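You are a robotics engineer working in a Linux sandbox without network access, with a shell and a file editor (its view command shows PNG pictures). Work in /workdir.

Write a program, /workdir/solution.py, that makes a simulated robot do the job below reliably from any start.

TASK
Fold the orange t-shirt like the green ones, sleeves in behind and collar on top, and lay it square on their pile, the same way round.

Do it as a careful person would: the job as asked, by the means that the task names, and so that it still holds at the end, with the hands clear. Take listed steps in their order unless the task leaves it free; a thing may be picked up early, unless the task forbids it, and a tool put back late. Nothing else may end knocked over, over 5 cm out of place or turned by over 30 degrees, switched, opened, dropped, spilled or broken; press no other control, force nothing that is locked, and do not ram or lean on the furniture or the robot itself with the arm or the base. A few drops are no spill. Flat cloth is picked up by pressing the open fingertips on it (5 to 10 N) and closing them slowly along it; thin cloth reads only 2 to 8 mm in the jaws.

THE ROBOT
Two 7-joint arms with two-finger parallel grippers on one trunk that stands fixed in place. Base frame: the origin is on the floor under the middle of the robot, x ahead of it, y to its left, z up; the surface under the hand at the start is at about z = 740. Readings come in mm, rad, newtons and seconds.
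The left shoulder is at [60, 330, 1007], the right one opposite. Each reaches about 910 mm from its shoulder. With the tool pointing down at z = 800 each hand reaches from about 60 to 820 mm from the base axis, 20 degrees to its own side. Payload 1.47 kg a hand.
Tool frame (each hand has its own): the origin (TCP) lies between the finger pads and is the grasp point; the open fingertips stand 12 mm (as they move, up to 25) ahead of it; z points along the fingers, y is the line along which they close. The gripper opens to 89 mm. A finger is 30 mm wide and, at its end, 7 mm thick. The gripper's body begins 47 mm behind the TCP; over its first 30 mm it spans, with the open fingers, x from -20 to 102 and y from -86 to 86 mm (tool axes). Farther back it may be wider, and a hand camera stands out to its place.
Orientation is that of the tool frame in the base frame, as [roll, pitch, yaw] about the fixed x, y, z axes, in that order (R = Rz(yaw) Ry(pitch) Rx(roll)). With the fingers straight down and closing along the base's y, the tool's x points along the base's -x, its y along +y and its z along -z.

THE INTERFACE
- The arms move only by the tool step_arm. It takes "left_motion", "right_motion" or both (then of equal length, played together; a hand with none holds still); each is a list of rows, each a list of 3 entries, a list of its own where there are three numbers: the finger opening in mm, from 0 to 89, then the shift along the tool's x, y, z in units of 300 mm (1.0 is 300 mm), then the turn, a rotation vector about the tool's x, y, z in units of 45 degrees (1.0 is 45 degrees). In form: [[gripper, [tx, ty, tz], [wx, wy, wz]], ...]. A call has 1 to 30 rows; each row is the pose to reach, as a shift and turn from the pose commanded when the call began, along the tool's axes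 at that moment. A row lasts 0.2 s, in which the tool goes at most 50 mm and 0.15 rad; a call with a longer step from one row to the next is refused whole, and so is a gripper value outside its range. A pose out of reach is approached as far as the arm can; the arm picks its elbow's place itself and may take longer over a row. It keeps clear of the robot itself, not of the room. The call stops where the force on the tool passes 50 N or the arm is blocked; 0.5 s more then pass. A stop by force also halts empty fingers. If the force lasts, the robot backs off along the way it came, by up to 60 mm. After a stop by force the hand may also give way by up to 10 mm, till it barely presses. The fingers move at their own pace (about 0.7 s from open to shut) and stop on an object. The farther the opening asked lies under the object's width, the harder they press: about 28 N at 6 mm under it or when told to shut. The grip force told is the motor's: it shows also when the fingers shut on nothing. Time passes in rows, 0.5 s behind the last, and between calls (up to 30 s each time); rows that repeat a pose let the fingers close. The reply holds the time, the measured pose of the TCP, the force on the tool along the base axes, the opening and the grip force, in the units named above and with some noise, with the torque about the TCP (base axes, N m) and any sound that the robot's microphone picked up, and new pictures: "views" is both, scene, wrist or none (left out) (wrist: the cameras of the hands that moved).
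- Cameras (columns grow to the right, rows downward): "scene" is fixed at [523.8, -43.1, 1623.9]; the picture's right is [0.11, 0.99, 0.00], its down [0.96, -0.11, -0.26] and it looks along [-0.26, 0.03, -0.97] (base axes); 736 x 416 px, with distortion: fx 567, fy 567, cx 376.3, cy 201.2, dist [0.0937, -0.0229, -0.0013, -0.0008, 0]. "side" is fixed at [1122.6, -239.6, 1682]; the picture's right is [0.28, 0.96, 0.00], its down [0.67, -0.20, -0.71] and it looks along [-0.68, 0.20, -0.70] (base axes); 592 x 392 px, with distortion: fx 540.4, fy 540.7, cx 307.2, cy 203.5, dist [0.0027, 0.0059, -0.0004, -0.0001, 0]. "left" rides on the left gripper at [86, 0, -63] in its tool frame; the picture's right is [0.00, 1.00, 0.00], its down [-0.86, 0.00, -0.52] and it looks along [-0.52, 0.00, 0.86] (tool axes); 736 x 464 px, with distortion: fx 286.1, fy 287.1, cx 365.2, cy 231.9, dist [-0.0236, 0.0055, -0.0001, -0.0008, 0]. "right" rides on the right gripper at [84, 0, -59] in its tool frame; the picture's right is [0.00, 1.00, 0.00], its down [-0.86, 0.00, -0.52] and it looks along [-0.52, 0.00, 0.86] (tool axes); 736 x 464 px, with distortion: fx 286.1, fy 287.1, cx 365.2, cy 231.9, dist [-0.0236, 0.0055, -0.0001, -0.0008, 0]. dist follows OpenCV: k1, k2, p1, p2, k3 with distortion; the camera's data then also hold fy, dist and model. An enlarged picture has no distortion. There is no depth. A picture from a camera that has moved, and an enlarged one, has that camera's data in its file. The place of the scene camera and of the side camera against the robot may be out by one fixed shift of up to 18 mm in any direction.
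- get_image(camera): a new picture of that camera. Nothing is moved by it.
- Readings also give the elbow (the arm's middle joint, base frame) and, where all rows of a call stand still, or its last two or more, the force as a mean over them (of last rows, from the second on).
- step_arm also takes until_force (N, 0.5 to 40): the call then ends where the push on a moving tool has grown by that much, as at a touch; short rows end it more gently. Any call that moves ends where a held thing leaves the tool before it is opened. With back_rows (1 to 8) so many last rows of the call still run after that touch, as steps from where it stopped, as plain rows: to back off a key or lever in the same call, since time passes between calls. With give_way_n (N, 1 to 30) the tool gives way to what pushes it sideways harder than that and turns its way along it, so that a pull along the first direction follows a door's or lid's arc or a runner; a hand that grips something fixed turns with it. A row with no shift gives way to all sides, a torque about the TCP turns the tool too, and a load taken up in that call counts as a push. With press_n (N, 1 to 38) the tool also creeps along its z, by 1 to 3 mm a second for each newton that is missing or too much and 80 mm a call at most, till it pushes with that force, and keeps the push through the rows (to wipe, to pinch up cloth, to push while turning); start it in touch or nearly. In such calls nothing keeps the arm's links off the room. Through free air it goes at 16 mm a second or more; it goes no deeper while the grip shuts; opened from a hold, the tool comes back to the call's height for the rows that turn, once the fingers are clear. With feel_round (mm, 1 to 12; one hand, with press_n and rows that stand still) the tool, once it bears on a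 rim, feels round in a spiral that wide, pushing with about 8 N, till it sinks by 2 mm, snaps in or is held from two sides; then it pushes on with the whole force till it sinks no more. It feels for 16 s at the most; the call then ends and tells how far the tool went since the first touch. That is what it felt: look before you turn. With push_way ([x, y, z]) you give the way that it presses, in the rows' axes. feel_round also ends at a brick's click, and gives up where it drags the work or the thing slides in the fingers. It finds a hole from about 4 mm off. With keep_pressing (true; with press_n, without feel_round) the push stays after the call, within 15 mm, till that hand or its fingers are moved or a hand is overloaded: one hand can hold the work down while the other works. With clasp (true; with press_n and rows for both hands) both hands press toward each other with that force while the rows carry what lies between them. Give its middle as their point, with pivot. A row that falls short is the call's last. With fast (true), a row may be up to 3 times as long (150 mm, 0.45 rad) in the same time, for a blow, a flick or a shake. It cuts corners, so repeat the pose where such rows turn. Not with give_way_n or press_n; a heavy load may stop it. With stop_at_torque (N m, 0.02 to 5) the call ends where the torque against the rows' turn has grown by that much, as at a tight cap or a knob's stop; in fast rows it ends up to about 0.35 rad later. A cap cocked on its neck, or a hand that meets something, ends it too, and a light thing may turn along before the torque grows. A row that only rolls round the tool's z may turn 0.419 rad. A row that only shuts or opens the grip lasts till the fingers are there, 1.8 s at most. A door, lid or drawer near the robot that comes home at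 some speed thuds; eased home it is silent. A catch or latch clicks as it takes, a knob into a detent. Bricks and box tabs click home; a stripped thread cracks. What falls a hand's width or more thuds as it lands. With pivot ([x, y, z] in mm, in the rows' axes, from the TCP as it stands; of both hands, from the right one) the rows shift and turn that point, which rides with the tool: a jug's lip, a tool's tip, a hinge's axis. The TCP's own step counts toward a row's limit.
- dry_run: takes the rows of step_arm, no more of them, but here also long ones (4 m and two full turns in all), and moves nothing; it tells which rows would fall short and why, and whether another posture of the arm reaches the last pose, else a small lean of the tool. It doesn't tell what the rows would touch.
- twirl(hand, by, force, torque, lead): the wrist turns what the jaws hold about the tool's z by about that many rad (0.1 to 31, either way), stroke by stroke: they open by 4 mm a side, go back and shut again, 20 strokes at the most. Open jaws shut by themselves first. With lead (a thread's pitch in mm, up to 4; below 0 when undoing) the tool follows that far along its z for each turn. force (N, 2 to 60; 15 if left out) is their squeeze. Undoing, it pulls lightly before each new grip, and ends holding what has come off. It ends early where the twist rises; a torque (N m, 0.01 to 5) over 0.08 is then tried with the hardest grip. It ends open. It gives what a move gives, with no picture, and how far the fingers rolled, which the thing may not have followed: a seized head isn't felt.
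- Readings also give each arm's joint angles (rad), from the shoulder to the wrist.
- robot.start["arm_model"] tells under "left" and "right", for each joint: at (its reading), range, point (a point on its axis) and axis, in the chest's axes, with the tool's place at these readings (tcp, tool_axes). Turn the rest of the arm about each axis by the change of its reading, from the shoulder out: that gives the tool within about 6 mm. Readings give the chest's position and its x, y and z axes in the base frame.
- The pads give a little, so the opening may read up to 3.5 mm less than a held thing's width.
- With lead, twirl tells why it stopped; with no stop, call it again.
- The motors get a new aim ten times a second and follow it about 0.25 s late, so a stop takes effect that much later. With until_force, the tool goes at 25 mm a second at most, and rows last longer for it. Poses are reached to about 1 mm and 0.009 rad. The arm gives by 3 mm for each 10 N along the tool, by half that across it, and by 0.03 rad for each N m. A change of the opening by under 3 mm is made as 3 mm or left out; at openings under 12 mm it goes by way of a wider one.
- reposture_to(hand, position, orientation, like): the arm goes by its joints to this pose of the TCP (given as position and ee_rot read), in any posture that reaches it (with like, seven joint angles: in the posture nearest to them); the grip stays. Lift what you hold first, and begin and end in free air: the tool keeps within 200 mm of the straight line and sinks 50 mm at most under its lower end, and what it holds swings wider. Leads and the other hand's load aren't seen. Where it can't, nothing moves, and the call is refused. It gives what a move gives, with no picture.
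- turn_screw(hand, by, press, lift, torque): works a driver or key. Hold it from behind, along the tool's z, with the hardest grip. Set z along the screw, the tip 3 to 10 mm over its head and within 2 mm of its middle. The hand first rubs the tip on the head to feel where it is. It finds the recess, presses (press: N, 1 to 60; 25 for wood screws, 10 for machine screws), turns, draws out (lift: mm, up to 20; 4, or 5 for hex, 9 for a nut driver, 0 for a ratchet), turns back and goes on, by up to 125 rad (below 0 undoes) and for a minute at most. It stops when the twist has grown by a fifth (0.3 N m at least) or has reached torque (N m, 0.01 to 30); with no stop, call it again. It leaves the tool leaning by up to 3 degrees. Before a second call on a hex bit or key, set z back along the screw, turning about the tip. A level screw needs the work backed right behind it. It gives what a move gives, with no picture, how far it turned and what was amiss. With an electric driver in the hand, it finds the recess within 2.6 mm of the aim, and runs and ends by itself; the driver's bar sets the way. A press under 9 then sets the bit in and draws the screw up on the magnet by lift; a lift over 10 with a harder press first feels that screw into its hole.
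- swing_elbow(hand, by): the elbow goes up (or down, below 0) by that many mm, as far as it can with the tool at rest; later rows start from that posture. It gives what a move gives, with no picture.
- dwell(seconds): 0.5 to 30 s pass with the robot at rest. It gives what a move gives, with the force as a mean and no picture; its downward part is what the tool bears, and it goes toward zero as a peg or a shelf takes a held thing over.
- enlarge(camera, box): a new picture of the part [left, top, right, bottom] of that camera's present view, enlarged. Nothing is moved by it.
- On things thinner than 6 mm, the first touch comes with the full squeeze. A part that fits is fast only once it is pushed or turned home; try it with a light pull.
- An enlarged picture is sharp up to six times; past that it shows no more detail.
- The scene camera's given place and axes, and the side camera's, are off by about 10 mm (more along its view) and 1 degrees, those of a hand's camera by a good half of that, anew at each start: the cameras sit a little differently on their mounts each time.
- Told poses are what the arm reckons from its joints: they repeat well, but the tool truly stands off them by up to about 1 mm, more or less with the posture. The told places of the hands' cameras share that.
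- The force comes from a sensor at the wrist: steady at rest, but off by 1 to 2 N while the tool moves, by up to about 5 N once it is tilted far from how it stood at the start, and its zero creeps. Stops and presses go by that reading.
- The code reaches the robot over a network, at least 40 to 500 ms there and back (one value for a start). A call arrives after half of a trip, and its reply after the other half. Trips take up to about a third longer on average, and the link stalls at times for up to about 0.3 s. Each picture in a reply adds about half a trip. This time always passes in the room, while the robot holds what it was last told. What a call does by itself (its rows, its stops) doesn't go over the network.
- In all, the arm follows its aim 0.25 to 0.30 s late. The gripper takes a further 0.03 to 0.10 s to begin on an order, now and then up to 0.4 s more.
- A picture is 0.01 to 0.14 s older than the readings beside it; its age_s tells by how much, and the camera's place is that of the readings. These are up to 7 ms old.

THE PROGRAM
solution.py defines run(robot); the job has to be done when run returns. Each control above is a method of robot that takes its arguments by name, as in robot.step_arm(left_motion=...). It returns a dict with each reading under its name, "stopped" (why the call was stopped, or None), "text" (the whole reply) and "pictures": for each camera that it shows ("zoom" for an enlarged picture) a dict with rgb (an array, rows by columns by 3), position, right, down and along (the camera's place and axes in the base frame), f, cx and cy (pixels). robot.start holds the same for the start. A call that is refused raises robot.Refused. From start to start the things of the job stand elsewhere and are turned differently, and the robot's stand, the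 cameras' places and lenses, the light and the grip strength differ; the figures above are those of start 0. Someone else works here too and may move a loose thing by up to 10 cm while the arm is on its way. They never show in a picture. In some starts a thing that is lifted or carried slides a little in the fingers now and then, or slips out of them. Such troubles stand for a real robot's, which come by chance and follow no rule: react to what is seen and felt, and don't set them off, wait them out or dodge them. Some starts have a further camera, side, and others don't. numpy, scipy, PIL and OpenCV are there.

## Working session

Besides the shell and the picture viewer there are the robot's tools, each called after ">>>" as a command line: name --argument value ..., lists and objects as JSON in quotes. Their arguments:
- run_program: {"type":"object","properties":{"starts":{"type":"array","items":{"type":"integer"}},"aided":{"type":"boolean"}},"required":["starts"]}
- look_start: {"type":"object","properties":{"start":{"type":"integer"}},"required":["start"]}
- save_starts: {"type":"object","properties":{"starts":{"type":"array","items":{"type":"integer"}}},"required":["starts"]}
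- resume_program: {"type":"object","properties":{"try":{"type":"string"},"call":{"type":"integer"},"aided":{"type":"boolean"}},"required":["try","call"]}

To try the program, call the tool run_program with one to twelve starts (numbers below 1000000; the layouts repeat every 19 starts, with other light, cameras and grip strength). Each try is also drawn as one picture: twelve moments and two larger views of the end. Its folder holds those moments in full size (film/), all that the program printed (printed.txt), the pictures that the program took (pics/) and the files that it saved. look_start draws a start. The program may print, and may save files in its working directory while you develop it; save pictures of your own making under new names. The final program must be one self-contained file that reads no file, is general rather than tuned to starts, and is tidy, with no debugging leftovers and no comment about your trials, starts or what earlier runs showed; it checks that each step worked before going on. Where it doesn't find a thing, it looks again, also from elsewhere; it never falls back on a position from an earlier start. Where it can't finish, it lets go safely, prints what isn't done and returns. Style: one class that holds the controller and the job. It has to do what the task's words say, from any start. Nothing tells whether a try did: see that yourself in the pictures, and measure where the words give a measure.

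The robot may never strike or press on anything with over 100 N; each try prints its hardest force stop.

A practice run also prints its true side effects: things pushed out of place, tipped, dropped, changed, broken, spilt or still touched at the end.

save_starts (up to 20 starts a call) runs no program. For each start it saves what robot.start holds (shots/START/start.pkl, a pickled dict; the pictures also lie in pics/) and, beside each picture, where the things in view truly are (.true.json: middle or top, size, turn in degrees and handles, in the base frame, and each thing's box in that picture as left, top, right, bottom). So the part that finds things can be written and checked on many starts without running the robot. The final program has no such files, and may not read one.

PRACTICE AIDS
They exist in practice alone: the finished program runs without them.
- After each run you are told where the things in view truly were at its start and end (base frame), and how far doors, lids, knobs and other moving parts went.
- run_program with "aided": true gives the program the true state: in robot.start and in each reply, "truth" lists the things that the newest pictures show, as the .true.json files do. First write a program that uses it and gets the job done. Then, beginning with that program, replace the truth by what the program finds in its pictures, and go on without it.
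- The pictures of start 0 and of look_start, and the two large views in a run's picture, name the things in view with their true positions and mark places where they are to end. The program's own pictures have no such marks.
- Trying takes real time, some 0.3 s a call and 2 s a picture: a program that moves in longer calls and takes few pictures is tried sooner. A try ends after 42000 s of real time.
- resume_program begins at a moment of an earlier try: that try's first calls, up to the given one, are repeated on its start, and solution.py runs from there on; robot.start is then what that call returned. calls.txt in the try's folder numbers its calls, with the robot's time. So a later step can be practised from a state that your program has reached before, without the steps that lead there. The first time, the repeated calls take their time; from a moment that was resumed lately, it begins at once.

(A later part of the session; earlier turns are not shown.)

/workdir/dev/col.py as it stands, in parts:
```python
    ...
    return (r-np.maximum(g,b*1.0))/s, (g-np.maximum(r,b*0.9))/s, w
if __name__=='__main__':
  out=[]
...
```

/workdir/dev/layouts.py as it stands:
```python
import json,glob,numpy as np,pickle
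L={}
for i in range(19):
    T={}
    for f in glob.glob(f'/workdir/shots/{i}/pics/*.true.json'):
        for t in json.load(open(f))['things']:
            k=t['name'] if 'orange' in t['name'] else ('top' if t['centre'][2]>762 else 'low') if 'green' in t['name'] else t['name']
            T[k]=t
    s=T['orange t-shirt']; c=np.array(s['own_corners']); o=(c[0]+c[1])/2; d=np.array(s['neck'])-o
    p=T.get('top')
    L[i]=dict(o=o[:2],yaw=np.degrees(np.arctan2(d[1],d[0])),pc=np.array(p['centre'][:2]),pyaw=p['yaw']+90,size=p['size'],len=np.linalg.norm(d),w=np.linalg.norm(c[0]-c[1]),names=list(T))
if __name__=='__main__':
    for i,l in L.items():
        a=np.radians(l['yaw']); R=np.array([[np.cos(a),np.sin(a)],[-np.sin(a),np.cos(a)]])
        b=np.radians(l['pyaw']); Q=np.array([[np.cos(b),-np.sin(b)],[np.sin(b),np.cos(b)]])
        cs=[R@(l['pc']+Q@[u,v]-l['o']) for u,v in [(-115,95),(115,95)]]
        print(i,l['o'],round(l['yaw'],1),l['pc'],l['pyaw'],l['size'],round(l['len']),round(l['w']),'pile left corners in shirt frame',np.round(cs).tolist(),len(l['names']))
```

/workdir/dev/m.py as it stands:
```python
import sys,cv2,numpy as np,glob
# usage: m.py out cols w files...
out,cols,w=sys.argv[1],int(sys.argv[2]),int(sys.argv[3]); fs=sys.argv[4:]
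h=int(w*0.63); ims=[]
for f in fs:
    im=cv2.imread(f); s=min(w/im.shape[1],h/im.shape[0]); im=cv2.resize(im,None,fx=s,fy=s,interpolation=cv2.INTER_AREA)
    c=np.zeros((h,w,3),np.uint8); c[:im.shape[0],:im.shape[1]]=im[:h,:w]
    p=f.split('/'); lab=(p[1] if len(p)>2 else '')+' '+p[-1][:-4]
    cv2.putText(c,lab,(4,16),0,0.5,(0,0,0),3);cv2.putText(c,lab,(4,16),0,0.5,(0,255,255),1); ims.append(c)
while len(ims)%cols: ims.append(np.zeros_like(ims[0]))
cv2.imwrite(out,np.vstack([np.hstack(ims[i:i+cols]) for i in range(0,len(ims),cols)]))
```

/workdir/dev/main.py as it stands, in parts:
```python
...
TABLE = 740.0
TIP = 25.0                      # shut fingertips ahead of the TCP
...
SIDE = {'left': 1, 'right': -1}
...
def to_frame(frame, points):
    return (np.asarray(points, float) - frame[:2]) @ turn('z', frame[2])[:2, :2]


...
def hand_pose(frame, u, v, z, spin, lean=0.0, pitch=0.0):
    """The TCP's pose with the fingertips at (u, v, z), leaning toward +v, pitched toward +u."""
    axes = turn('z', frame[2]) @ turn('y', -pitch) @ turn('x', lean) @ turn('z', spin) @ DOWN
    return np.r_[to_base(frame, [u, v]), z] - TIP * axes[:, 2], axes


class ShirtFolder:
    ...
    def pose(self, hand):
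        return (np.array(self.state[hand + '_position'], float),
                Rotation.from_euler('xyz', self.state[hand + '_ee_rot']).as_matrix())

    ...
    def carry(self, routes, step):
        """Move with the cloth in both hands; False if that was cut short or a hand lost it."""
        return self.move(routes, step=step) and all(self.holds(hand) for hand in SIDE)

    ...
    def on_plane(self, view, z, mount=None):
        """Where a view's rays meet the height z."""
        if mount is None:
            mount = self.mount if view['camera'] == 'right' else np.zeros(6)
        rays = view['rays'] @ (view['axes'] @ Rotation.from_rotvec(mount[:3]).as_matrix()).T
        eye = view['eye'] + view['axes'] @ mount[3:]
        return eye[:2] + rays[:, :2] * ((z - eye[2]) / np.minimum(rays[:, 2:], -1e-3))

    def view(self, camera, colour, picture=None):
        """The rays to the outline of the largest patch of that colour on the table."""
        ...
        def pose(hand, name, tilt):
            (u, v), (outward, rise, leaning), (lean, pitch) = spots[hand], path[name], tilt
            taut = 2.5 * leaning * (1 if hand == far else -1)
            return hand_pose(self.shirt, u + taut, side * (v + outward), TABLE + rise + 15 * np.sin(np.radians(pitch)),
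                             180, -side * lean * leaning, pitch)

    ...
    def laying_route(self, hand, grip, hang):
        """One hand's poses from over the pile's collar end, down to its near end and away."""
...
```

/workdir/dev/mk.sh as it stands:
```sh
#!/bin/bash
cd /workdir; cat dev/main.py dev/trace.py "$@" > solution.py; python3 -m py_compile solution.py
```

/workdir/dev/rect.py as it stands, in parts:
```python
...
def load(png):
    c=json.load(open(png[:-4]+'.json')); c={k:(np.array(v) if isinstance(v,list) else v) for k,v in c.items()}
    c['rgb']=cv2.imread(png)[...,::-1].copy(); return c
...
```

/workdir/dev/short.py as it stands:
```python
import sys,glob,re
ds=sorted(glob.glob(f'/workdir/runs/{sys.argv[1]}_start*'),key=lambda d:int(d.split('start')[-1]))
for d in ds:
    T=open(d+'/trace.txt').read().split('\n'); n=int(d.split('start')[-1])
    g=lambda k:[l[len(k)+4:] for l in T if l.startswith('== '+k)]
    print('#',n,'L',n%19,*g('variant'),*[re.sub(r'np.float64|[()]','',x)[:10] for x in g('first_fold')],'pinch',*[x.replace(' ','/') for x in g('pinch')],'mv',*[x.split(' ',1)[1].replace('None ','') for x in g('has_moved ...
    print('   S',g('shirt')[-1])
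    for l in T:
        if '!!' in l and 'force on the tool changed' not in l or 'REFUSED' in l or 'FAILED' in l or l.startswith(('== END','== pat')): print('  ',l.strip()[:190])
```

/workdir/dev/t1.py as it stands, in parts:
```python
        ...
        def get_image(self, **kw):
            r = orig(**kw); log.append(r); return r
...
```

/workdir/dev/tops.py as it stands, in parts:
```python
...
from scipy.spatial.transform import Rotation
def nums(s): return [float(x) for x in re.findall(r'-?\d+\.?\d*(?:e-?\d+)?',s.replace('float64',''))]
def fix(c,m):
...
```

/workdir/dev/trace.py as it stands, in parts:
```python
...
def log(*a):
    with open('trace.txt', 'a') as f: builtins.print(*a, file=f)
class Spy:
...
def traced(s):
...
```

```bash
cd /workdir && for s in 014_start140 015_start463 014_start121 015_start406 014_start197 017_start7609 016_start1002 018_start17102; do ls runs/$s/pics/*_right.png | tail -1; done | tr '\n' ' ' > /tmp/l.txt; python3 dev/m.py viz/a.png 4 460 $(cat /tmp/l.txt); for s in 014_start140 015_start463 018_start11405 017_start7609 018_start17102 016_start1002; do echo $s; grep -E 'g[1-9][0-9]? ' runs/$s/trace.txt | sed -E 's/ q\[[^]]*\]//g; s/ real=[0-9]+//' | sed -E 's/^ +([0-9]+) .*\| l .* (w[0-9.]+ g[0-9]+) \| r .* (w[0-9.]+ g[0-9]+)/\1: \2 \3;/' | tr '\n' ' '; echo; done
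```

```text
014_start140
15: w88.9 g0 w0.0 g22; 16: w88.9 g0 w0.0 g22; 17: w88.9 g0 w0.0 g22; 24: w3.9 g28 w4.4 g6; 25: w3.6 g27 w3.9 g6; 26: w3.6 g28 w3.9 g6; 39: w5.2 g4 w5.2 g6; 40: w4.7 g3 w4.4 g4; 41: w4.7 g3 w4.4 g4; 56: w6.5 g13 w4.4 g28; 57: w6.0 g12 w4.4 g28; 58: w5.2 g28 w3.9 g28; 59: w4.7 g28 w3.9 g28; 60: w4.4 g28 w3.9 g27; 
015_start463
17: w88.9 g0 w0.0 g22; 18: w88.9 g0 w0.0 g23; 19: w88.9 g0 w0.0 g23; 25: w35.6 g1 w36.1 g0; 26: w4.0 g28 w4.4 g5; 27: w3.5 g28 w4.0 g5; 28: w3.5 g28 w4.0 g5; 41: w4.8 g7 w4.0 g28; 42: w4.4 g6 w4.0 g27; 43: w4.4 g6 w4.0 g28; 58: w6.4 g7 w4.4 g6; 59: w6.4 g7 w4.0 g5; 60: w5.9 g6 w4.0 g4; 61: w4.4 g28 w4.0 g5; 62: w4.0 g28 w4.0 g4; 
018_start11405
17: w89.0 g0 w0.0 g23; 18: w89.0 g0 w0.0 g23; 19: w89.0 g0 w0.0 g23; 27: w4.5 g7 w3.8 g28; 28: w4.5 g6 w3.5 g28; 29: w4.5 g6 w3.5 g28; 43: w4.8 g6 w3.8 g8; 44: w4.5 g5 w3.8 g7; 45: w4.5 g6 w3.8 g8; 62: w4.5 g28 w6.4 g14; 63: w3.8 g28 w6.1 g13; 64: w3.8 g28 w5.1 g28; 65: w3.5 g28 w4.8 g28; 67: w3.5 g28 w4.8 g28; 68: w3.5 g28 w4.8 g28; 
017_start7609
17: w88.7 g0 w0.0 g23; 18: w88.7 g0 w0.0 g23; 19: w88.7 g0 w0.0 g23; 27: w4.8 g6 w4.1 g5; 28: w4.4 g5 w3.7 g4; 29: w4.8 g6 w3.7 g5; 43: w4.4 g8 w5.1 g7; 44: w4.4 g7 w4.8 g6; 45: w4.4 g7 w4.8 g6; 62: w4.8 g28 w6.8 g13; 63: w4.8 g28 w6.5 g13; 64: w4.4 g28 w6.5 g12; 65: w4.4 g28 w6.5 g11; 67: w4.1 g28 w6.1 g11; 68: w4.1 g28 w4.8 g28; 
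018_start17102
17: w88.8 g0 w0.0 g22; 18: w88.8 g0 w0.0 g22; 19: w88.8 g0 w0.0 g23; 26: w36.0 g0 w36.0 g1; 27: w4.8 g5 w4.4 g6; 28: w4.4 g4 w4.4 g5; 29: w4.4 g4 w4.4 g5; 43: w5.6 g5 w5.2 g7; 44: w4.8 g3 w4.8 g4; 45: w4.8 g4 w4.8 g5; 62: w6.4 g13 w6.4 g10; 63: w6.4 g12 w4.8 g28; 64: w6.4 g12 w4.4 g28; 65: w6.0 g11 w4.4 g28; 67: w4.8 g28 w4.4 g27; 68: w4.4 g28 w4.4 g28; 
016_start1002
15: w88.8 g0 w0.0 g22; 16: w88.8 g0 w0.0 g22; 17: w88.8 g0 w0.0 g22; 25: w4.3 g7 w4.1 g5; 26: w4.1 g6 w4.1 g5; 27: w4.1 g7 w4.1 g5; 41: w4.3 g7 w4.3 g5; 42: w4.3 g6 w4.1 g3; 43: w4.3 g6 w4.1 g3; 60: w6.5 g15 w4.9 g28; 61: w6.5 g15 w4.9 g28; 62: w6.5 g15 w44.0 g0; 63: w6.5 g15 w4.9 g28; 64: w6.5 g15 w4.9 g28; 65: w6.5 g15 w43.5 g0; 66: w6.5 g14 w4.9 g28; 67: w5.1 g27 w4.9 g28; 68: w5.1 g28 w4.9 g28; 69: w4.9 g28 w4.3 g28; 71: w4.9 g28 w4.3 g28; 
```

View /workdir/viz/a.png

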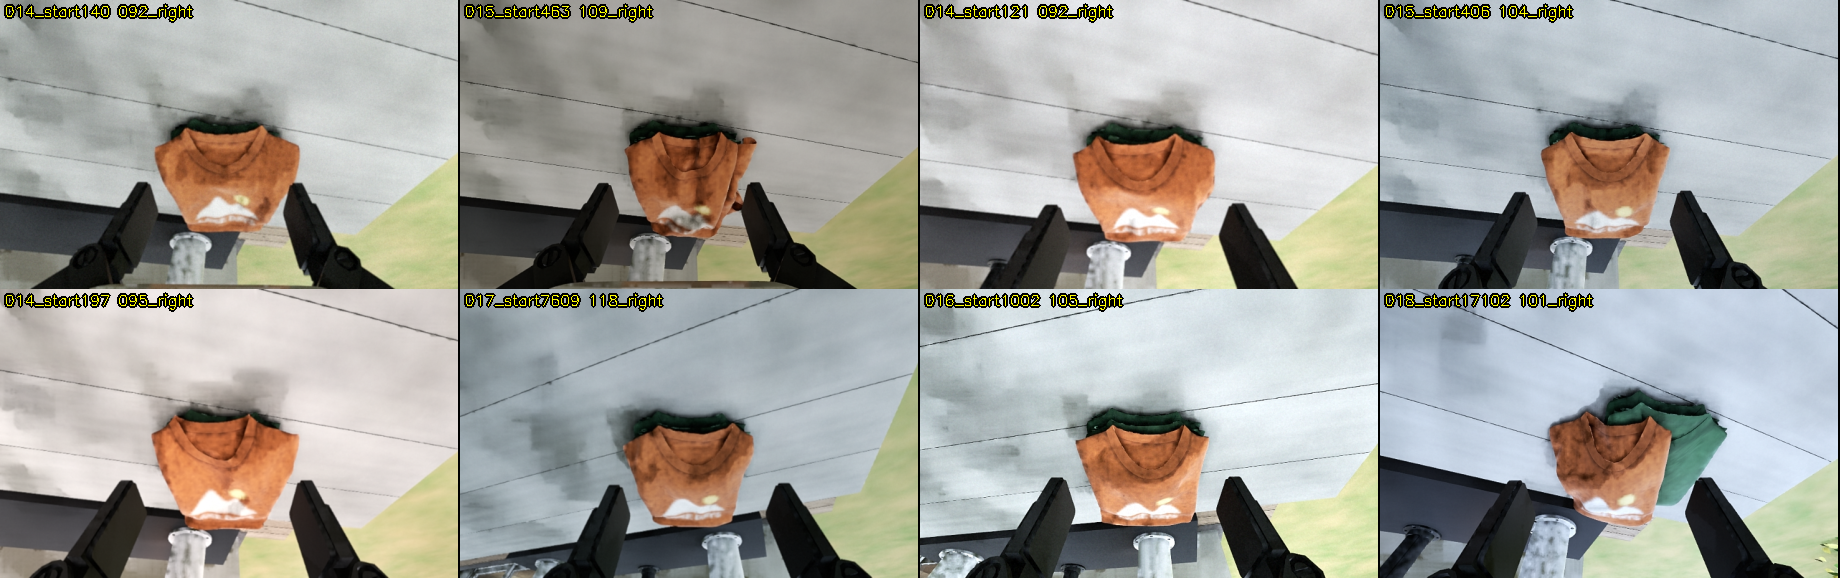

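```bash
cd /workdir && ls dev; sed -n 70,90p runs/018_start11405/calls.txt | cut -c1-150; grep -E 'mount|   pile|== shirt|register' runs/018_start11405/trace.txt | cut -c1-200
```

```text
clear.py
col.py
common.py
e1.py
e2.py
e3.py
e4.py
ends.sh
kin.py
layouts.py
lib.py
m.py
main.py
main_old.py
mk.sh
off1.py
off2.py
off3.py
pinches.py
plan.py
queue.txt
reach.py
rect.py
short.py
st2.py
sum.sh
t1.py
t2.py
t3.py
t4.py
t5.py
tops.py
trace.py
70 159.5 s step_arm
71 160.8 s step_arm
72 162.9 s reposture_to
73 167.1 s reposture_to
74 167.3 s get_image
75 169.9 s reposture_to
76 171.6 s step_arm
77 173.8 s step_arm
78 176.3 s step_arm
79 177.6 s step_arm
80 179.9 s reposture_to
81 180.1 s get_image
82 181.2 s reposture_to
83 185.1 s reposture_to
84 188.8 s reposture_to
85 189.0 s get_image
86 191.2 s reposture_to
87 191.4 s get_image
88 195.1 s reposture_to
89 196.2 s step_arm
90 199.4 s step_arm
   mount [-0.5  0.3  0.3] [-1.6 -8.5 -0.1]
== shirt [239. -23.   6.] 165/-165 165/-166 258/-258 170/-169 u -2..448 own 1,167|0,-166|346,-253|348,251 neck [435.  -1.] top 748
   pile [ 333.8 -379.7  -12.8] 221.8 179.2 780.0
   pile [ 334.1 -379.   -13. ] 221.3 179.2 780.5
== register (array([ 0. , -1.1,  0.1]), np.float64(1.0))
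== register (array([232.3,  37.5,   6.2]), np.float64(1.0))
== shirt [232.  38.   6.] 92/-164 90/-166 87/-258 88/-169 u -5..448 own 2,32|-0,-165|346,-253|335,-66 neck [433.  -2.] top 762
== register (array([-1.1,  1.1, -0.5]), np.float64(0.7557251908396947))
== register (array([232.4,  27.1,   5.9]), np.float64(1.0))
== shirt [232.  27.   6.] 94/-90 89/-85 86/-83 88/-82 u -4..447 own 3,30|2,-19|344,52|335,-65 neck [433.  -0.] top 764
   pile [ 334.2 -379.   -12.9] 221.4 179.0 780.5
== register (array([ 2. ,  0.2, -0.8]), np.float64(0.8053691275167785))
== register (array([-12.8, -30.8, -14.1]), np.float64(0.6595744680851063))
```

>>> save_starts --starts '[11405]'

```text
shots/11405: start.pkl, pics/000_scene.true.json, pics/000_right.true.json, pics/000_left.true.json, pics/000_side.true.json
```

```bash
cd /workdir && cat > dev/t6.py <<'E'
import pickle
def revive(robot, n):
    class R: pass
    first = pickle.load(open(f'/workdir/shots/{n}/start.pkl', 'rb'))
    spy = Spy(robot); spy.start = first
    s = traced(ShirtFolder(spy)); s.state = spy.dwell(seconds=0.5)
    return s
def run(robot):
    s = revive(robot, 11405)
    s.mount = np.r_[np.radians([-0.5, 0.3, 0.3]), -1.6, -8.5, -0.1]
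    s.pile, s.pile_length, s.pile_width, s.pile_top = np.array([334.2, -379, -12.9]), 221.4, 179.0, 780.5
    s.opening = {h: 0.0 for h in SIDE}
    tips = {h: s.pose(h)[0] + TIP * s.pose(h)[1][:, 2] for h in SIDE}
    d = tips['left'] - tips['right']; strip = np.r_[(tips['left'] + tips['right'])[:2] / 2, np.degrees(np.arctan2(-d[0], d[1]))]
    grip = np.linalg.norm(d) / 2 + 3; hang = s.pile_length - 4
    log('== strip', strip, grip)
    def at_strip(rise, inward=0.0, pitch=0):
        return {hand: [hand_pose(strip, 0, SIDE[hand] * (grip - inward), TABLE + rise, 90, -SIDE[hand] * s.GRIP_LEAN, pitch)] for hand in SIDE}
    routes = {hand: s.laying_route(hand, grip, hang) for hand in SIDE}
    laying = lambda a, b: {h: r[a:b] for h, r in routes.items()}
    def snap():
        for c in ('left', 'side'): s.robot.get_image(camera=c)
    snap()
    s.carry(at_strip(50), 20); snap()
    H = s.pile_top - TABLE + hang + 35
    for f in (0.4, 0.75, 1):
        s.carry(at_strip(50 + (H - 50) * f, s.GATHER * f, 15 * f), 20); snap()
    s.carry(laying(0, 1), 30); snap()
    for k in range(1, 6):
        s.carry(laying(k, k + 1), 20); snap()
E
dev/mk.sh dev/t6.py
```

```text
(no output)
```

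>>> resume_program --try "018_start11405" --call 62 --aided true

```text
start 11405: the program ran to its end; ended at 167 s after 33 calls; force stops 0; side effects: deck tee is still touched; picture: runs/020_start11405/film.png
truly, at the start (base frame, mm): orange t-shirt middle [469.0, 1.0, 742.0], its own corners (two of the hem, then the upper outer ends) [[222.0, 143.0, 742.0], [256.0, -188.0, 742.0], [609.0, -239.0, 743.0], [558.0, 263.0, 743.0]], the middle of its top edge [671.0, 21.0, 742.0], 100% lying open; folded green t-shirt middle [442.0, -404.0, 771.0], turned -104.0 degrees; folded green t-shirt middle [452.0, -405.0, 750.0], turned -107.0 degrees
truly, at the end (base frame, mm): orange t-shirt middle [436.0, -392.0, 799.0], its own corners (two of the hem, then the upper outer ends) [[545.0, -320.0, 780.0], [489.0, -424.0, 788.0], [496.0, -369.0, 798.0], [499.0, -403.0, 783.0]], the middle of its top edge [546.0, -424.0, 783.0], 27% lying open; folded green t-shirt middle [442.0, -404.0, 771.0], turned -104.0 degrees; folded green t-shirt middle [452.0, -405.0, 750.0], turned -107.0 degrees
```

```bash
cd /workdir && d=runs/020_start11405/pics; python3 dev/m.py viz/a.png 4 460 $(ls $d/*_left.png | tail -11) $(ls $d/*_side.png | tail -1)
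```

```text
(no output)
```

View /workdir/viz/a.png

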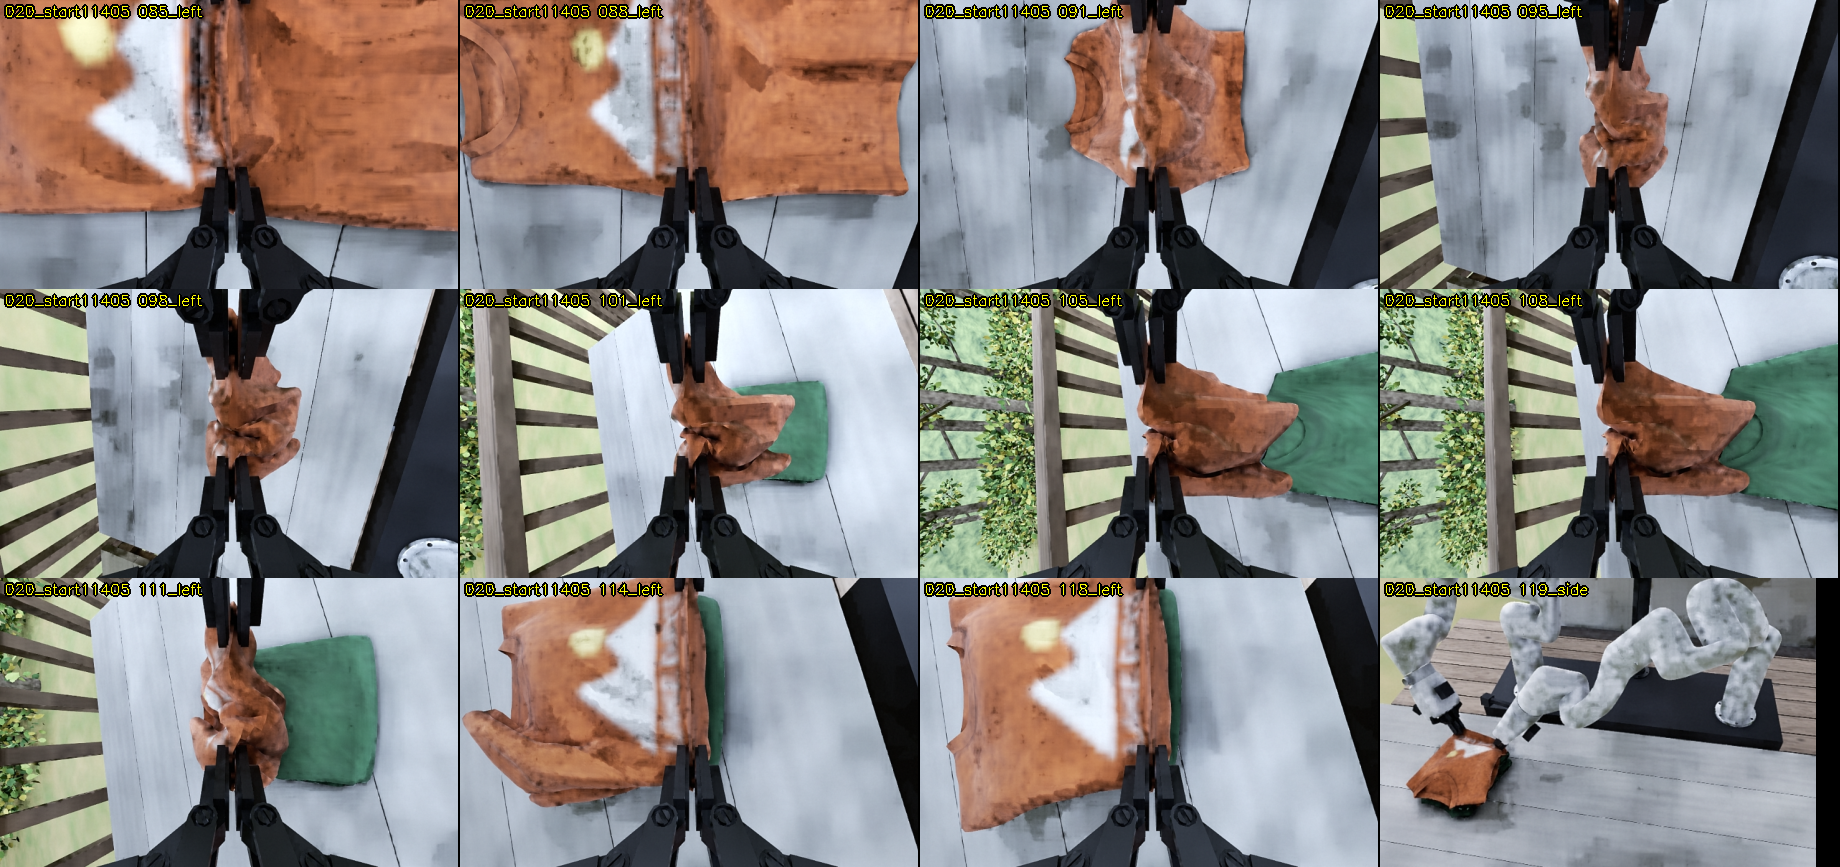

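```bash
cd /workdir && cat dev/t3.py dev/t4.py; for r in 014 015; do for d in $(ls -d runs/${r}_start* | sort -t t -k3 -n); do echo "${d#runs/} $(grep -h '== variant' $d/trace.txt | cut -c11-90)"; grep -E '== END|== stacked|measure' $d/trace.txt | head -1 | cut -c1-120; done; done
```

```text
def run(robot):
    s = traced(ShirtFolder(Spy(robot)))
    shirt = s.survey_shirt(); s.survey_pile(); s.feel_pile_top(); s.survey_pile(); s.fold_line(); s.first_fold(shirt)

def run(robot):
    s = traced(ShirtFolder(Spy(robot)))
    s.GATHER, s.TWIST, s.MID = [(23, 8, 1.0), (32, 8, 0.7), (32, 14, 0.7), (23, 14, 0.7)][start_number() // 1900 % 4]
    log('== variant', s.GATHER, s.TWIST, s.MID)
    s.run()
    portrait(s)
014_start45  -10 -10 2 18 18 34
014_start64  5 -10 8 18 18 34
014_start83  20 -10 15 18 18 34
014_start102  5 15 8 18 18 34
014_start121  -10 -10 2 18 18 20
014_start140  5 -10 8 18 18 20
014_start159  20 -10 15 18 18 20
014_start178  5 15 8 18 18 20
014_start197  -10 -10 2 18 32 20
014_start216  5 -10 8 18 32 20
014_start235  20 -10 15 18 32 20
014_start254  5 15 8 18 32 20
015_start273  12 0.5 20 20 24 pat 80
015_start292  22 0.5 20 20 24 pat 70
015_start311  32 0.5 20 20 24 pat 60
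015_start330  22 0.9 20 20 24 pat 80
015_start349  12 0.5 18 34 24 pat 70
015_start368  22 0.5 18 34 24 pat 60
015_start387  32 0.5 18 34 24 pat 80
015_start406  22 0.9 18 34 24 pat 70
015_start425  12 0.5 5 38 24 pat 60
015_start444  22 0.5 5 38 24 pat 80
015_start463  32 0.5 5 38 24 pat 70
015_start482  22 0.9 5 38 24 pat 60
```

```bash
cd /workdir && tail -12 runs/015_start292/trace.txt | cut -c1-170 | grep -v '^ *[0-9]* \(step\|repos\)' ; for d in $(ls -d runs/015_start* | sort -t t -k3 -n); do echo "${d#runs/} $(grep -h '== variant' $d/trace.txt | cut -c11-90) $(grep -E 'final|END|stacked|== top' $d/trace.txt | head -1 | cut -c1-100)"; done; python3 dev/short.py 017 | grep -E '^#|END' | sed 's/ pinch .*//' | cut -c1-130
```

```text
== check [ 5.8 10.3  2.   0.7]
   TRUE corners [[6.0, 85.0], [10.0, -86.0], [218.0, -86.0], [210.0, 91.0]] own [[184.0, 41.0], [190.0, -37.0], [153.0, 29.0], [173.0, -31.0]] neck [223.4   4.1] top 821.
== check [ 5.8 10.3  2.   0.7]
== profile 25:86/-88 60:86/-88 100:89/-90 140:88/-88 170:89/-90 195:87/-87 u -4.0 231.0
015_start273  12 0.5 20 20 24 pat 80 
015_start292  22 0.5 20 20 24 pat 70 
015_start311  32 0.5 20 20 24 pat 60 
015_start330  22 0.9 20 20 24 pat 80 
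015_start349  12 0.5 18 34 24 pat 70 
015_start368  22 0.5 18 34 24 pat 60 
015_start387  32 0.5 18 34 24 pat 80 
015_start406  22 0.9 18 34 24 pat 70 
015_start425  12 0.5 5 38 24 pat 60 
015_start444  22 0.5 5 38 24 pat 80 
015_start463  32 0.5 5 38 24 pat 70 
015_start482  22 0.9 5 38 24 pat 60 
# 1903 L 3 32 8 0.7 1, 58.0526
   == END  81/-85 82/-87 85/-89 88/-92 88/-95 87/-95 u -9..224 own 154,30|168,-55|159,20|157,34 neck [213.   0.] top 826
# 1909 L 9 32 8 0.7 -1, 129.69
   == END  82/-88 86/-88 92/-87 100/-90 101/-94 102/-95 u -6..225 own 188,45|180,-18|160,33|179,-11 neck [216.  -5.] top 817
# 1912 L 12 32 8 0.7 -1, 23.040
   == END  80/-84 83/-89 89/-97 96/-102 98/-107 96/-103 u -7..226 own 183,21|181,-73|174,-14|167,-33 neck [214.  -6.] top 825
   == END  80/-84 83/-87 90/-93 96/-97 99/-100 97/-95 u -7..225 own 184,21|181,-69|175,-12|168,-31 neck [215.  -4.] top 826
# 3803 L 3 32 14 0.7 1, 58.3067
   == END  85/-86 88/-86 90/-86 95/-91 95/-93 90/-88 u -10..223 own 169,35|171,-28|165,44|142,-12 neck [209.  -1.] top 823
# 3809 L 9 32 14 0.7 -1, 131.67
   == END  83/-87 86/-86 90/-90 96/-93 100/-92 100/-90 u -7..226 own 170,9|179,-18|165,51|171,-32 neck [216.   3.] top 818
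# 3812 L 12 32 14 0.7 -1, 22.077
   == END  83/-85 84/-89 87/-91 89/-102 88/-101 85/-90 u -9..226 own 179,33|174,-8|157,16|172,-27 neck [212.  -5.] top 822
   == END  83/-86 84/-89 87/-89 89/-88 89/-88 86/-86 u -10..227 own 180,34|174,-7|157,16|173,-26 neck [212.  -4.] top 822
# 5703 L 3 23 14 0.7 1, 57.7624
   == END  81/-86 85/-87 86/-89 91/-91 93/-89 92/-87 u -10..225 own 173,26|171,-35|162,46|155,-31 neck [215.  -7.] top 820
# 5709 L 9 23 14 0.7 -1, 132.44
   == END  85/-87 85/-89 91/-92 97/-96 99/-98 100/-97 u -5..227 own 170,31|192,-31|162,22|165,-38 neck [215.   8.] top 817
# 5712 L 12 23 14 0.7 -1, 22.077
   == END  83/-86 85/-89 88/-95 94/-99 98/-100 96/-99 u -10..226 own 180,26|172,-43|163,18|176,-37 neck [214. -11.] top 816
# 7603 L 3 23 8 1.0 1, 59.8632
   == END  86/-85 90/-86 94/-89 100/-95 102/-97 99/-97 u -7..228 own 184,31|165,-44|170,47|163,-23 neck [217. -10.] top 821
# 7609 L 9 23 8 1.0 -1, 131.78
   == END  78/-85 82/-85 91/-83 101/-85 102/-88 96/-87 u -6..223 own 177,30|162,3|162,36|178,-29 neck [212.  -5.] top 821
   == END  79/-85 81/-85 89/-84 92/-85 98/-89 95/-89 u -7..223 own 177,28|161,3|163,35|178,-31 neck [212.  -8.] top 822
   == END  78/-85 81/-85 89/-84 91/-85 99/-89 95/-89 u -6..223 own 178,28|161,2|163,35|178,-31 neck [212.  -8.] top 822
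# 7612 L 12 23 8 1.0 -1, 23.405
   == END  80/-77 83/-80 87/-84 92/-85 91/-88 89/-88 u -12..224 own 177,50|164,-18|153,54|176,-34 neck [213. -12.] top 821
```

```bash
cd /workdir && for r in 014 015; do for d in $(ls -d runs/${r}_start* | sort -t t -k3 -n); do echo "${d#runs/} $(grep -h '== variant' $d/trace.txt | cut -c11-90) | $(grep -E '== profile' $d/trace.txt | head -1 | cut -c11-100 | sed -E 's/[0-9]+://g') $(grep -o 'top [0-9]*\.$' $d/trace.txt | tail -1)"; done; done; grep -n -A3 'variant' runs/014_start45/solution.py | head; grep -n -B3 -A2 'variant' runs/015_start273/solution.py | head
```

```text
014_start45  -10 -10 2 18 18 34 |  86/-84 83/-84 82/-82 78/-81 79/-76 81/-78 u -3.0 443.0 
014_start64  5 -10 8 18 18 34 |  82/-85 83/-81 80/-81 77/-78 79/-74 82/-73 u -3.0 445.0 
014_start83  20 -10 15 18 18 34 |  88/-85 84/-84 83/-84 80/-80 81/-79 84/-78 u -3.0 442.0 
014_start102  5 15 8 18 18 34 |  90/-90 89/-89 91/-91 89/-90 91/-89 95/-88 u -6.0 444.0 
014_start121  -10 -10 2 18 18 20 |  82/-85 82/-81 80/-79 77/-78 77/-76 80/-76 u -2.0 444.0 
014_start140  5 -10 8 18 18 20 |  84/-85 83/-81 81/-82 78/-79 78/-77 83/-75 u -4.0 446.0 
014_start159  20 -10 15 18 18 20 |  82/-85 84/-84 85/-85 83/-84 83/-83 89/-82 u -4.0 445.0 
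014_start178  5 15 8 18 18 20 |  88/-87 88/-89 90/-88 89/-89 91/-90 92/-87 u -7.0 443.0 
014_start197  -10 -10 2 18 32 20 |  82/-84 81/-79 80/-81 77/-78 79/-75 83/-75 u -3.0 446.0 
014_start216  5 -10 8 18 32 20 |  82/-86 79/-78 79/-78 75/-76 77/-75 79/-72 u -3.0 442.0 
014_start235  20 -10 15 18 32 20 |  87/-87 88/-87 87/-89 85/-85 88/-83 92/-81 u -4.0 447.0 
014_start254  5 15 8 18 32 20 |  93/-94 93/-92 92/-94 90/-90 91/-88 93/-87 u -7.0 442.0 
015_start273  12 0.5 20 20 24 pat 80 |  93/-91 88/-88 86/-85 83/-84 86/-83 87/-83 u -3.0 447.0 
015_start292  22 0.5 20 20 24 pat 70 |  90/-88 88/-88 85/-88 83/-85 87/-83 87/-82 u -6.0 444.0 
015_start311  32 0.5 20 20 24 pat 60 |  88/-90 87/-87 86/-85 84/-85 83/-85 88/-86 u -8.0 443.0 
015_start330  22 0.9 20 20 24 pat 80 |  86/-89 87/-86 84/-86 84/-83 86/-83 89/-86 u -4.0 442.0 
015_start349  12 0.5 18 34 24 pat 70 |  85/-85 83/-84 83/-83 82/-83 85/-82 86/-84 u -4.0 446.0 
015_start368  22 0.5 18 34 24 pat 60 |  86/-85 86/-85 85/-84 84/-84 87/-84 88/-84 u -6.0 443.0 
015_start387  32 0.5 18 34 24 pat 80 |  91/-90 87/-88 85/-84 83/-84 85/-84 88/-84 u -5.0 443.0 
015_start406  22 0.9 18 34 24 pat 70 |  87/-85 86/-85 84/-85 82/-83 82/-81 86/-81 u -5.0 443.0 
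015_start425  12 0.5 5 38 24 pat 60 |  89/-91 87/-87 87/-85 85/-85 86/-85 89/-85 u -4.0 443.0 
015_start444  22 0.5 5 38 24 pat 80 |  88/-87 86/-87 85/-86 85/-84 87/-82 90/-85 u -3.0 444.0 
015_start463  32 0.5 5 38 24 pat 70 |  87/-83 85/-85 84/-86 82/-83 86/-82 87/-83 u -3.0 444.0 
015_start482  22 0.9 5 38 24 pat 60 |  85/-88 86/-85 85/-86 83/-83 84/-84 87/-87 u -3.0 447.0 
620:    print('== variant', d2, c2, pre, s.GRIP_LEAN, s.CARRY_LEAN, s.GRIP_INSET)
621-    s.SHOULDER_INSET, s.HEM_INSET = 11, 2
622-    shirt = s.survey_shirt(); s.survey_pile(); s.feel_pile_top(); s.survey_pile()
623-    line = s.fold_line()
630-    if k % 4 == 3: s.MID = 0.9
631-    s.GRIP_LEAN, s.CARRY_LEAN, s.GRIP_INSET = [(20, 20, 24), (18, 34, 24), (5, 38, 24)][k // 4]
632-    inner = [80, 70, 60][k % 3]
633:    print('== variant', s.GATHER, s.MID, s.GRIP_LEAN, s.CARRY_LEAN, s.GRIP_INSET, 'pat', inner)
634-    s.SHOULDER_INSET, s.HEM_INSET = 3, -1
635-    shirt = s.survey_shirt(); s.survey_pile(); s.feel_pile_top(); s.survey_pile()
```

```bash
cd /workdir && for r in 014 015; do for d in $(ls -d runs/${r}_start* | sort -t t -k3 -n); do echo "${d#runs/} $(grep -h '== variant' $d/trace.txt | cut -c11-90) | $(grep -E '== profile 25:' $d/trace.txt | grep -v 'u .* 4[0-9][0-9]' | head -1 | cut -c11-100 | sed -E 's/[0-9]+://g') $(grep -o 'top [0-9]*' $d/trace.txt | tail -1)"; done; done
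```

```text
014_start45  -10 -10 2 18 18 34 |  82/-84 90/-85 96/-86 106/-93 102/-95 102/-95 u -5.0 230.0 top 820
014_start64  5 -10 8 18 18 34 |  80/-86 83/-92 85/-103 93/-112 95/-102 93/-101 u -6.0 225.0 top 818
014_start83  20 -10 15 18 18 34 |  82/-84 90/-88 100/-89 108/-94 102/-97 96/-97 u -4.0 232.0 top 821
014_start102  5 15 8 18 18 34 |  91/-94 93/-97 99/-103 106/-106 107/-108 104/-107 u -8.0 230.0 top 821
014_start121  -10 -10 2 18 18 20 |  80/-82 83/-88 89/-95 96/-103 99/-97 97/-94 u -5.0 229.0 top 823
014_start140  5 -10 8 18 18 20 |  79/-82 83/-89 89/-100 99/-109 103/-112 104/-109 u -4.0 232.0 top 824
014_start159  20 -10 15 18 18 20 |  86/-88 90/-89 96/-94 109/-100 109/-101 100/-101 u -5.0 234.0 top 821
014_start178  5 15 8 18 18 20 |  95/-88 101/-91 114/-97 120/-103 117/-102 104/-101 u -7.0 232.0 top 817
014_start197  -10 -10 2 18 32 20 |  79/-81 84/-87 88/-96 94/-100 96/-102 97/-102 u -5.0 235.0 top 818
014_start216  5 -10 8 18 32 20 |  80/-82 83/-87 88/-90 97/-96 99/-100 96/-99 u -2.0 232.0 top 818
014_start235  20 -10 15 18 32 20 |  91/-88 95/-98 102/-110 112/-118 111/-119 108/-115 u -7.0 234.0 top 816
014_start254  5 15 8 18 32 20 |  92/-89 96/-91 99/-95 107/-99 105/-99 104/-98 u -7.0 235.0 top 819
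015_start273  12 0.5 20 20 24 pat 80 |  86/-87 86/-90 93/-94 99/-101 94/-105 94/-93 u -10.0 228.0 top 823
015_start292  22 0.5 20 20 24 pat 70 |  86/-87 88/-89 92/-91 96/-96 96/-97 94/-95 u -4.0 232.0 top 821
015_start311  32 0.5 20 20 24 pat 60 |  92/-83 92/-87 96/-93 102/-95 102/-99 101/-100 u -5.0 230.0 top 821
015_start330  22 0.9 20 20 24 pat 80 |  83/-83 86/-81 91/-84 95/-87 95/-87 95/-88 u -4.0 232.0 top 823
015_start349  12 0.5 18 34 24 pat 70 |  81/-84 88/-87 95/-92 100/-89 94/-95 94/-96 u -6.0 234.0 top 820
015_start368  22 0.5 18 34 24 pat 60 |  84/-85 84/-88 85/-91 87/-95 90/-95 90/-95 u -5.0 233.0 top 821
015_start387  32 0.5 18 34 24 pat 80 |  84/-82 87/-83 90/-84 94/-85 98/-85 95/-85 u -5.0 228.0 top 823
015_start406  22 0.9 18 34 24 pat 70 |  82/-78 82/-81 86/-85 92/-86 94/-90 93/-89 u -7.0 229.0 top 821
015_start425  12 0.5 5 38 24 pat 60 |  81/-82 88/-88 95/-92 99/-97 100/-97 101/-98 u -14.0 231.0 top 829
015_start444  22 0.5 5 38 24 pat 80 |  74/-85 84/-92 92/-96 101/-94 103/-93 104/-91 u -11.0 230.0 top 823
015_start463  32 0.5 5 38 24 pat 70 |  70/-80 75/-107 84/-103 92/-101 94/-107 95/-110 u -8.0 226.0 top 835
015_start482  22 0.9 5 38 24 pat 60 |  76/-78 83/-77 85/-75 91/-77 94/-76 95/-75 u -14.0 222.0 top 831
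```

```bash
cd /workdir && cat dev/off3.py | head -40; cat dev/rect.py | head -20
```

```text
import sys,glob; sys.path.insert(0,'/workdir/dev')
from rect import *
from layouts import L
out=[]
for st in (19,22,32):
    f=sorted(glob.glob(f'/workdir/runs/012_start{st}/pics/*_right.png'))[-1]
    c=load(f); l=L[st%19]
    m={19:([-.3,.2,-.2],[-3,2.6,-16.2]),22:([-.2,.2,-.1],[1.8,4.3,-1.4]),32:([-.1,.1,-.7],[-7.2,-1.5,5.4])}[st]
    from scipy.spatial.transform import Rotation
    A=np.array([c[k] for k in('right','down','along')]).T; c['position']=c['position']+A@m[1]; A=A@Rotation.from_rotvec(m[0],degrees=True).as_matrix()
    c['right'],c['down'],c['along']=A.T
    c['rgb']=(255*(c['rgb']/255.)**0.6).astype('u1')
    im=top(c,780,l['pc'],l['pyaw'],(-150,150),(-125,125),2.5,grid=False)
    cv2.rectangle(im,(int((125-94.5)*2.5),int((150-114.5)*2.5)),(int((125+94.5)*2.5),int((150+114.5)*2.5)),(0,0,255),1)
    out.append(im)
cv2.imwrite('/workdir/viz/a.png',np.hstack(out))
import numpy as np,cv2,json,pickle
def load(png):
    c=json.load(open(png[:-4]+'.json')); c={k:(np.array(v) if isinstance(v,list) else v) for k,v in c.items()}
    c['rgb']=cv2.imread(png)[...,::-1].copy(); return c
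def project(c,P):
    d=np.asarray(P,float)-c['position']; z=d@c['along']; zz=np.where(z>1,z,np.nan)
    x=d@c['right']/zz; y=d@c['down']/zz
    k1,k2,p1,p2,k3=c.get('dist',np.zeros(5)); r2=x*x+y*y; f=1+k1*r2+k2*r2**2+k3*r2**3
    xd=x*f+2*p1*x*y+p2*(r2+2*x*x); yd=y*f+p1*(r2+2*y*y)+2*p2*x*y
    bad=r2>3
    return np.where(bad,np.nan,c['cx']+c['f']*xd),np.where(bad,np.nan,c['cy']+c.get('fy',c['f'])*yd)
def top(c,z,o,yaw,ur,vr,s=1.,grid=True):
    """picture with +u up, +v left"""
    u=np.arange(ur[1],ur[0],-1/s); v=np.arange(vr[1],vr[0],-1/s); U,V=np.meshgrid(u,v,indexing='ij')
    a=np.radians(yaw); P=np.stack([o[0]+U*np.cos(a)-V*np.sin(a),o[1]+U*np.sin(a)+V*np.cos(a),U*0+z],-1)
    px,py=project(c,P); im=cv2.remap(c['rgb'],np.nan_to_num(px,nan=-9).astype('f4'),np.nan_to_num(py,nan=-9).astype('f4'),cv2.INTER_LINEAR)[...,::-1].copy()
    if grid:
        g=im.copy()
        for k in range(-1000,1000,50):
            r=int((ur[1]-k)*s); q=int((vr[1]-k)*s)
```

```bash
cd /workdir && cat > dev/off4.py <<'E'
import sys,glob,re,pickle; sys.path.insert(0,'/workdir/dev')
import rect, numpy as np
from main import *
def nums(s): return [float(x) for x in re.findall(r'-?\d+\.?\d*(?:e-?\d+)?',s.replace('float64',''))]
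class R: start=pickle.load(open('/workdir/shots/11405/start.pkl','rb'))
def folder(d):
    s=ShirtFolder(R); T=open(d+'/trace.txt').read().split('\n')
    m=np.array(nums([l for l in T if 'mount' in l][-1])); s.mount=np.r_[np.radians(m[:3]),m[3:]]
    p=nums([l for l in T if l.startswith('   pile ')][-1]); s.pile=np.array(p[:3]); s.pile_length,s.pile_width,s.pile_top=p[3:6]
    return s
def tops(d,s):
    out=[]
    for f in sorted(glob.glob(d+'/pics/*_right.png'))[13:]:
        c=rect.load(f)
        if c['position'][2]>1100 and np.linalg.norm(to_frame(s.pile,c['position'][:2])-[s.pile_length/2,0])<100: out.append((f,c))
    return out
if __name__=='__main__':
  for r in sys.argv[1:]:
    for d in sorted(glob.glob(f'/workdir/runs/{r}_start*')):
        try: s=folder(d)
        except Exception as e: continue
        t=tops(d,s)
        if not t: continue
        f,c=t[-1]; w=s.view('right','orange',c)
        if w['area']<8000: continue
        o=to_frame(s.pile,s.on_plane(w,s.pile_top+18)); u,v=o.T
        mid=(v.max()+v.min())/2
        h=[o[np.argmax(np.where(side*(v-mid)>15,u,-99))] for side in (1,-1)]
        dip=u[(np.abs(v-(h[0][1]+h[1][1])/2)<8)&(u>100)].max()
        g=s.view('right','green',c); b=to_frame(s.pile,s.on_plane(g,s.pile_top-10))
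        un=np.max(np.r_[o.min(0)-b,b-o.max(0)],initial=0)
        print(d[14:],'horns',np.round(h).astype(int).tolist(),'du %.0f mid %.0f gap %.0f dip %.0f'%(h[0][0]-h[1][0],(h[0][1]+h[1][1])/2-mid,h[0][1]-h[1][1],u.max()-dip),'green',len(b),round(un))
E
python3 dev/off4.py 015 016 017 018
```

```text
015_start273 horns [[228, 48], [223, -55]] du 5 mid -0 gap 103 dip 15 green 0 0
015_start292 horns [[232, 55], [232, -46]] du 1 mid 5 gap 101 dip 12 green 0 0
015_start311 horns [[232, 47], [227, -48]] du 6 mid -3 gap 95 dip 17 green 0 0
015_start330 horns [[232, 56], [233, -44]] du -1 mid 3 gap 100 dip 13 green 0 0
015_start349 horns [[236, 43], [228, -55]] du 7 mid -11 gap 98 dip 15 green 0 0
015_start368 horns [[232, 49], [233, -50]] du -2 mid 1 gap 99 dip 15 green 0 0
015_start387 horns [[229, 49], [228, -48]] du 1 mid -4 gap 97 dip 14 green 0 0
015_start406 horns [[230, 48], [227, -53]] du 2 mid -3 gap 101 dip 14 green 0 0
015_start425 horns [[223, 61], [232, -32]] du -8 mid 11 gap 93 dip 12 green 0 0
015_start444 horns [[231, 60], [231, -45]] du -0 mid 4 gap 105 dip 13 green 0 0
015_start463 horns [[228, 37], [225, -50]] du 3 mid 6 gap 87 dip 14 green 0 0
015_start482 horns [[223, 52], [220, -39]] du 2 mid 6 gap 91 dip 13 green 0 0
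016_start1000 horns [[251, 33], [257, -69]] du -7 mid -20 gap 102 dip 22 green 0 0
016_start1001 horns [[221, 51], [223, -53]] du -1 mid -0 gap 104 dip 14 green 0 0
016_start1002 horns [[220, 44], [220, -53]] du 0 mid -5 gap 97 dip 16 green 0 0
016_start1003 horns [[223, 44], [222, -60]] du 1 mid -8 gap 104 dip 15 green 0 0
016_start1004 horns [[230, 51], [233, -53]] du -3 mid -4 gap 104 dip 14 green 0 0
016_start1006 horns [[184, 67], [193, -35]] du -9 mid 10 gap 101 dip 19 green 128 28
016_start1007 horns [[201, 60], [205, -42]] du -4 mid 5 gap 102 dip 15 green 0 0
016_start1010 horns [[181, 54], [189, -48]] du -8 mid 5 gap 102 dip 18 green 136 33
016_start1015 horns [[195, 54], [201, -50]] du -5 mid 1 gap 104 dip 15 green 103 23
016_start1016 horns [[221, 43], [220, -59]] du 1 mid -8 gap 102 dip 15 green 0 0
016_start1017 horns [[221, 49], [221, -54]] du 1 mid -4 gap 103 dip 14 green 0 0
016_start1018 horns [[225, 47], [223, -52]] du 2 mid 2 gap 99 dip 16 green 0 0
017_start1903 horns [[221, 41], [224, -49]] du -3 mid -1 gap 90 dip 11 green 0 0
017_start1909 horns [[226, 46], [225, -56]] du 1 mid -8 gap 103 dip 15 green 0 0
017_start1912 horns [[225, 47], [226, -54]] du -1 mid -2 gap 100 dip 14 green 0 0
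017_start3803 horns [[219, 41], [222, -51]] du -3 mid -6 gap 93 dip 17 green 0 0
017_start3809 horns [[226, 54], [226, -50]] du -1 mid -1 gap 104 dip 14 green 0 0
017_start3812 horns [[227, 45], [219, -55]] du 8 mid -5 gap 101 dip 19 green 0 0
017_start5703 horns [[224, 45], [224, -58]] du -1 mid -7 gap 103 dip 14 green 0 0
017_start5709 horns [[225, 56], [227, -46]] du -2 mid 4 gap 101 dip 15 green 0 0
017_start5712 horns [[226, 39], [222, -60]] du 4 mid -9 gap 99 dip 15 green 0 0
017_start7603 horns [[228, 41], [224, -62]] du 4 mid -13 gap 103 dip 16 green 0 0
017_start7609 horns [[223, 43], [223, -56]] du -0 mid -12 gap 99 dip 14 green 0 0
017_start7612 horns [[224, 42], [222, -61]] du 2 mid -12 gap 104 dip 16 green 0 0
018_start11405 horns [[214, 23], [230, -42]] du -16 mid -15 gap 65 dip 12 green 0 0
018_start11415 horns [[229, 42], [228, -59]] du 1 mid -6 gap 101 dip 15 green 0 0
018_start13306 horns [[230, 45], [231, -57]] du -1 mid -2 gap 102 dip 14 green 0 0
018_start13308 horns [[230, 54], [230, -49]] du -0 mid 3 gap 103 dip 13 green 0 0
018_start15201 horns [[225, 53], [226, -46]] du -2 mid 5 gap 100 dip 15 green 0 0
018_start17102 horns [[186, 83], [205, 41]] du -20 mid -4 gap 42 dip 13 green 186 62
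018_start19004 horns [[230, 44], [232, -60]] du -1 mid -13 gap 104 dip 13 green 0 0
```

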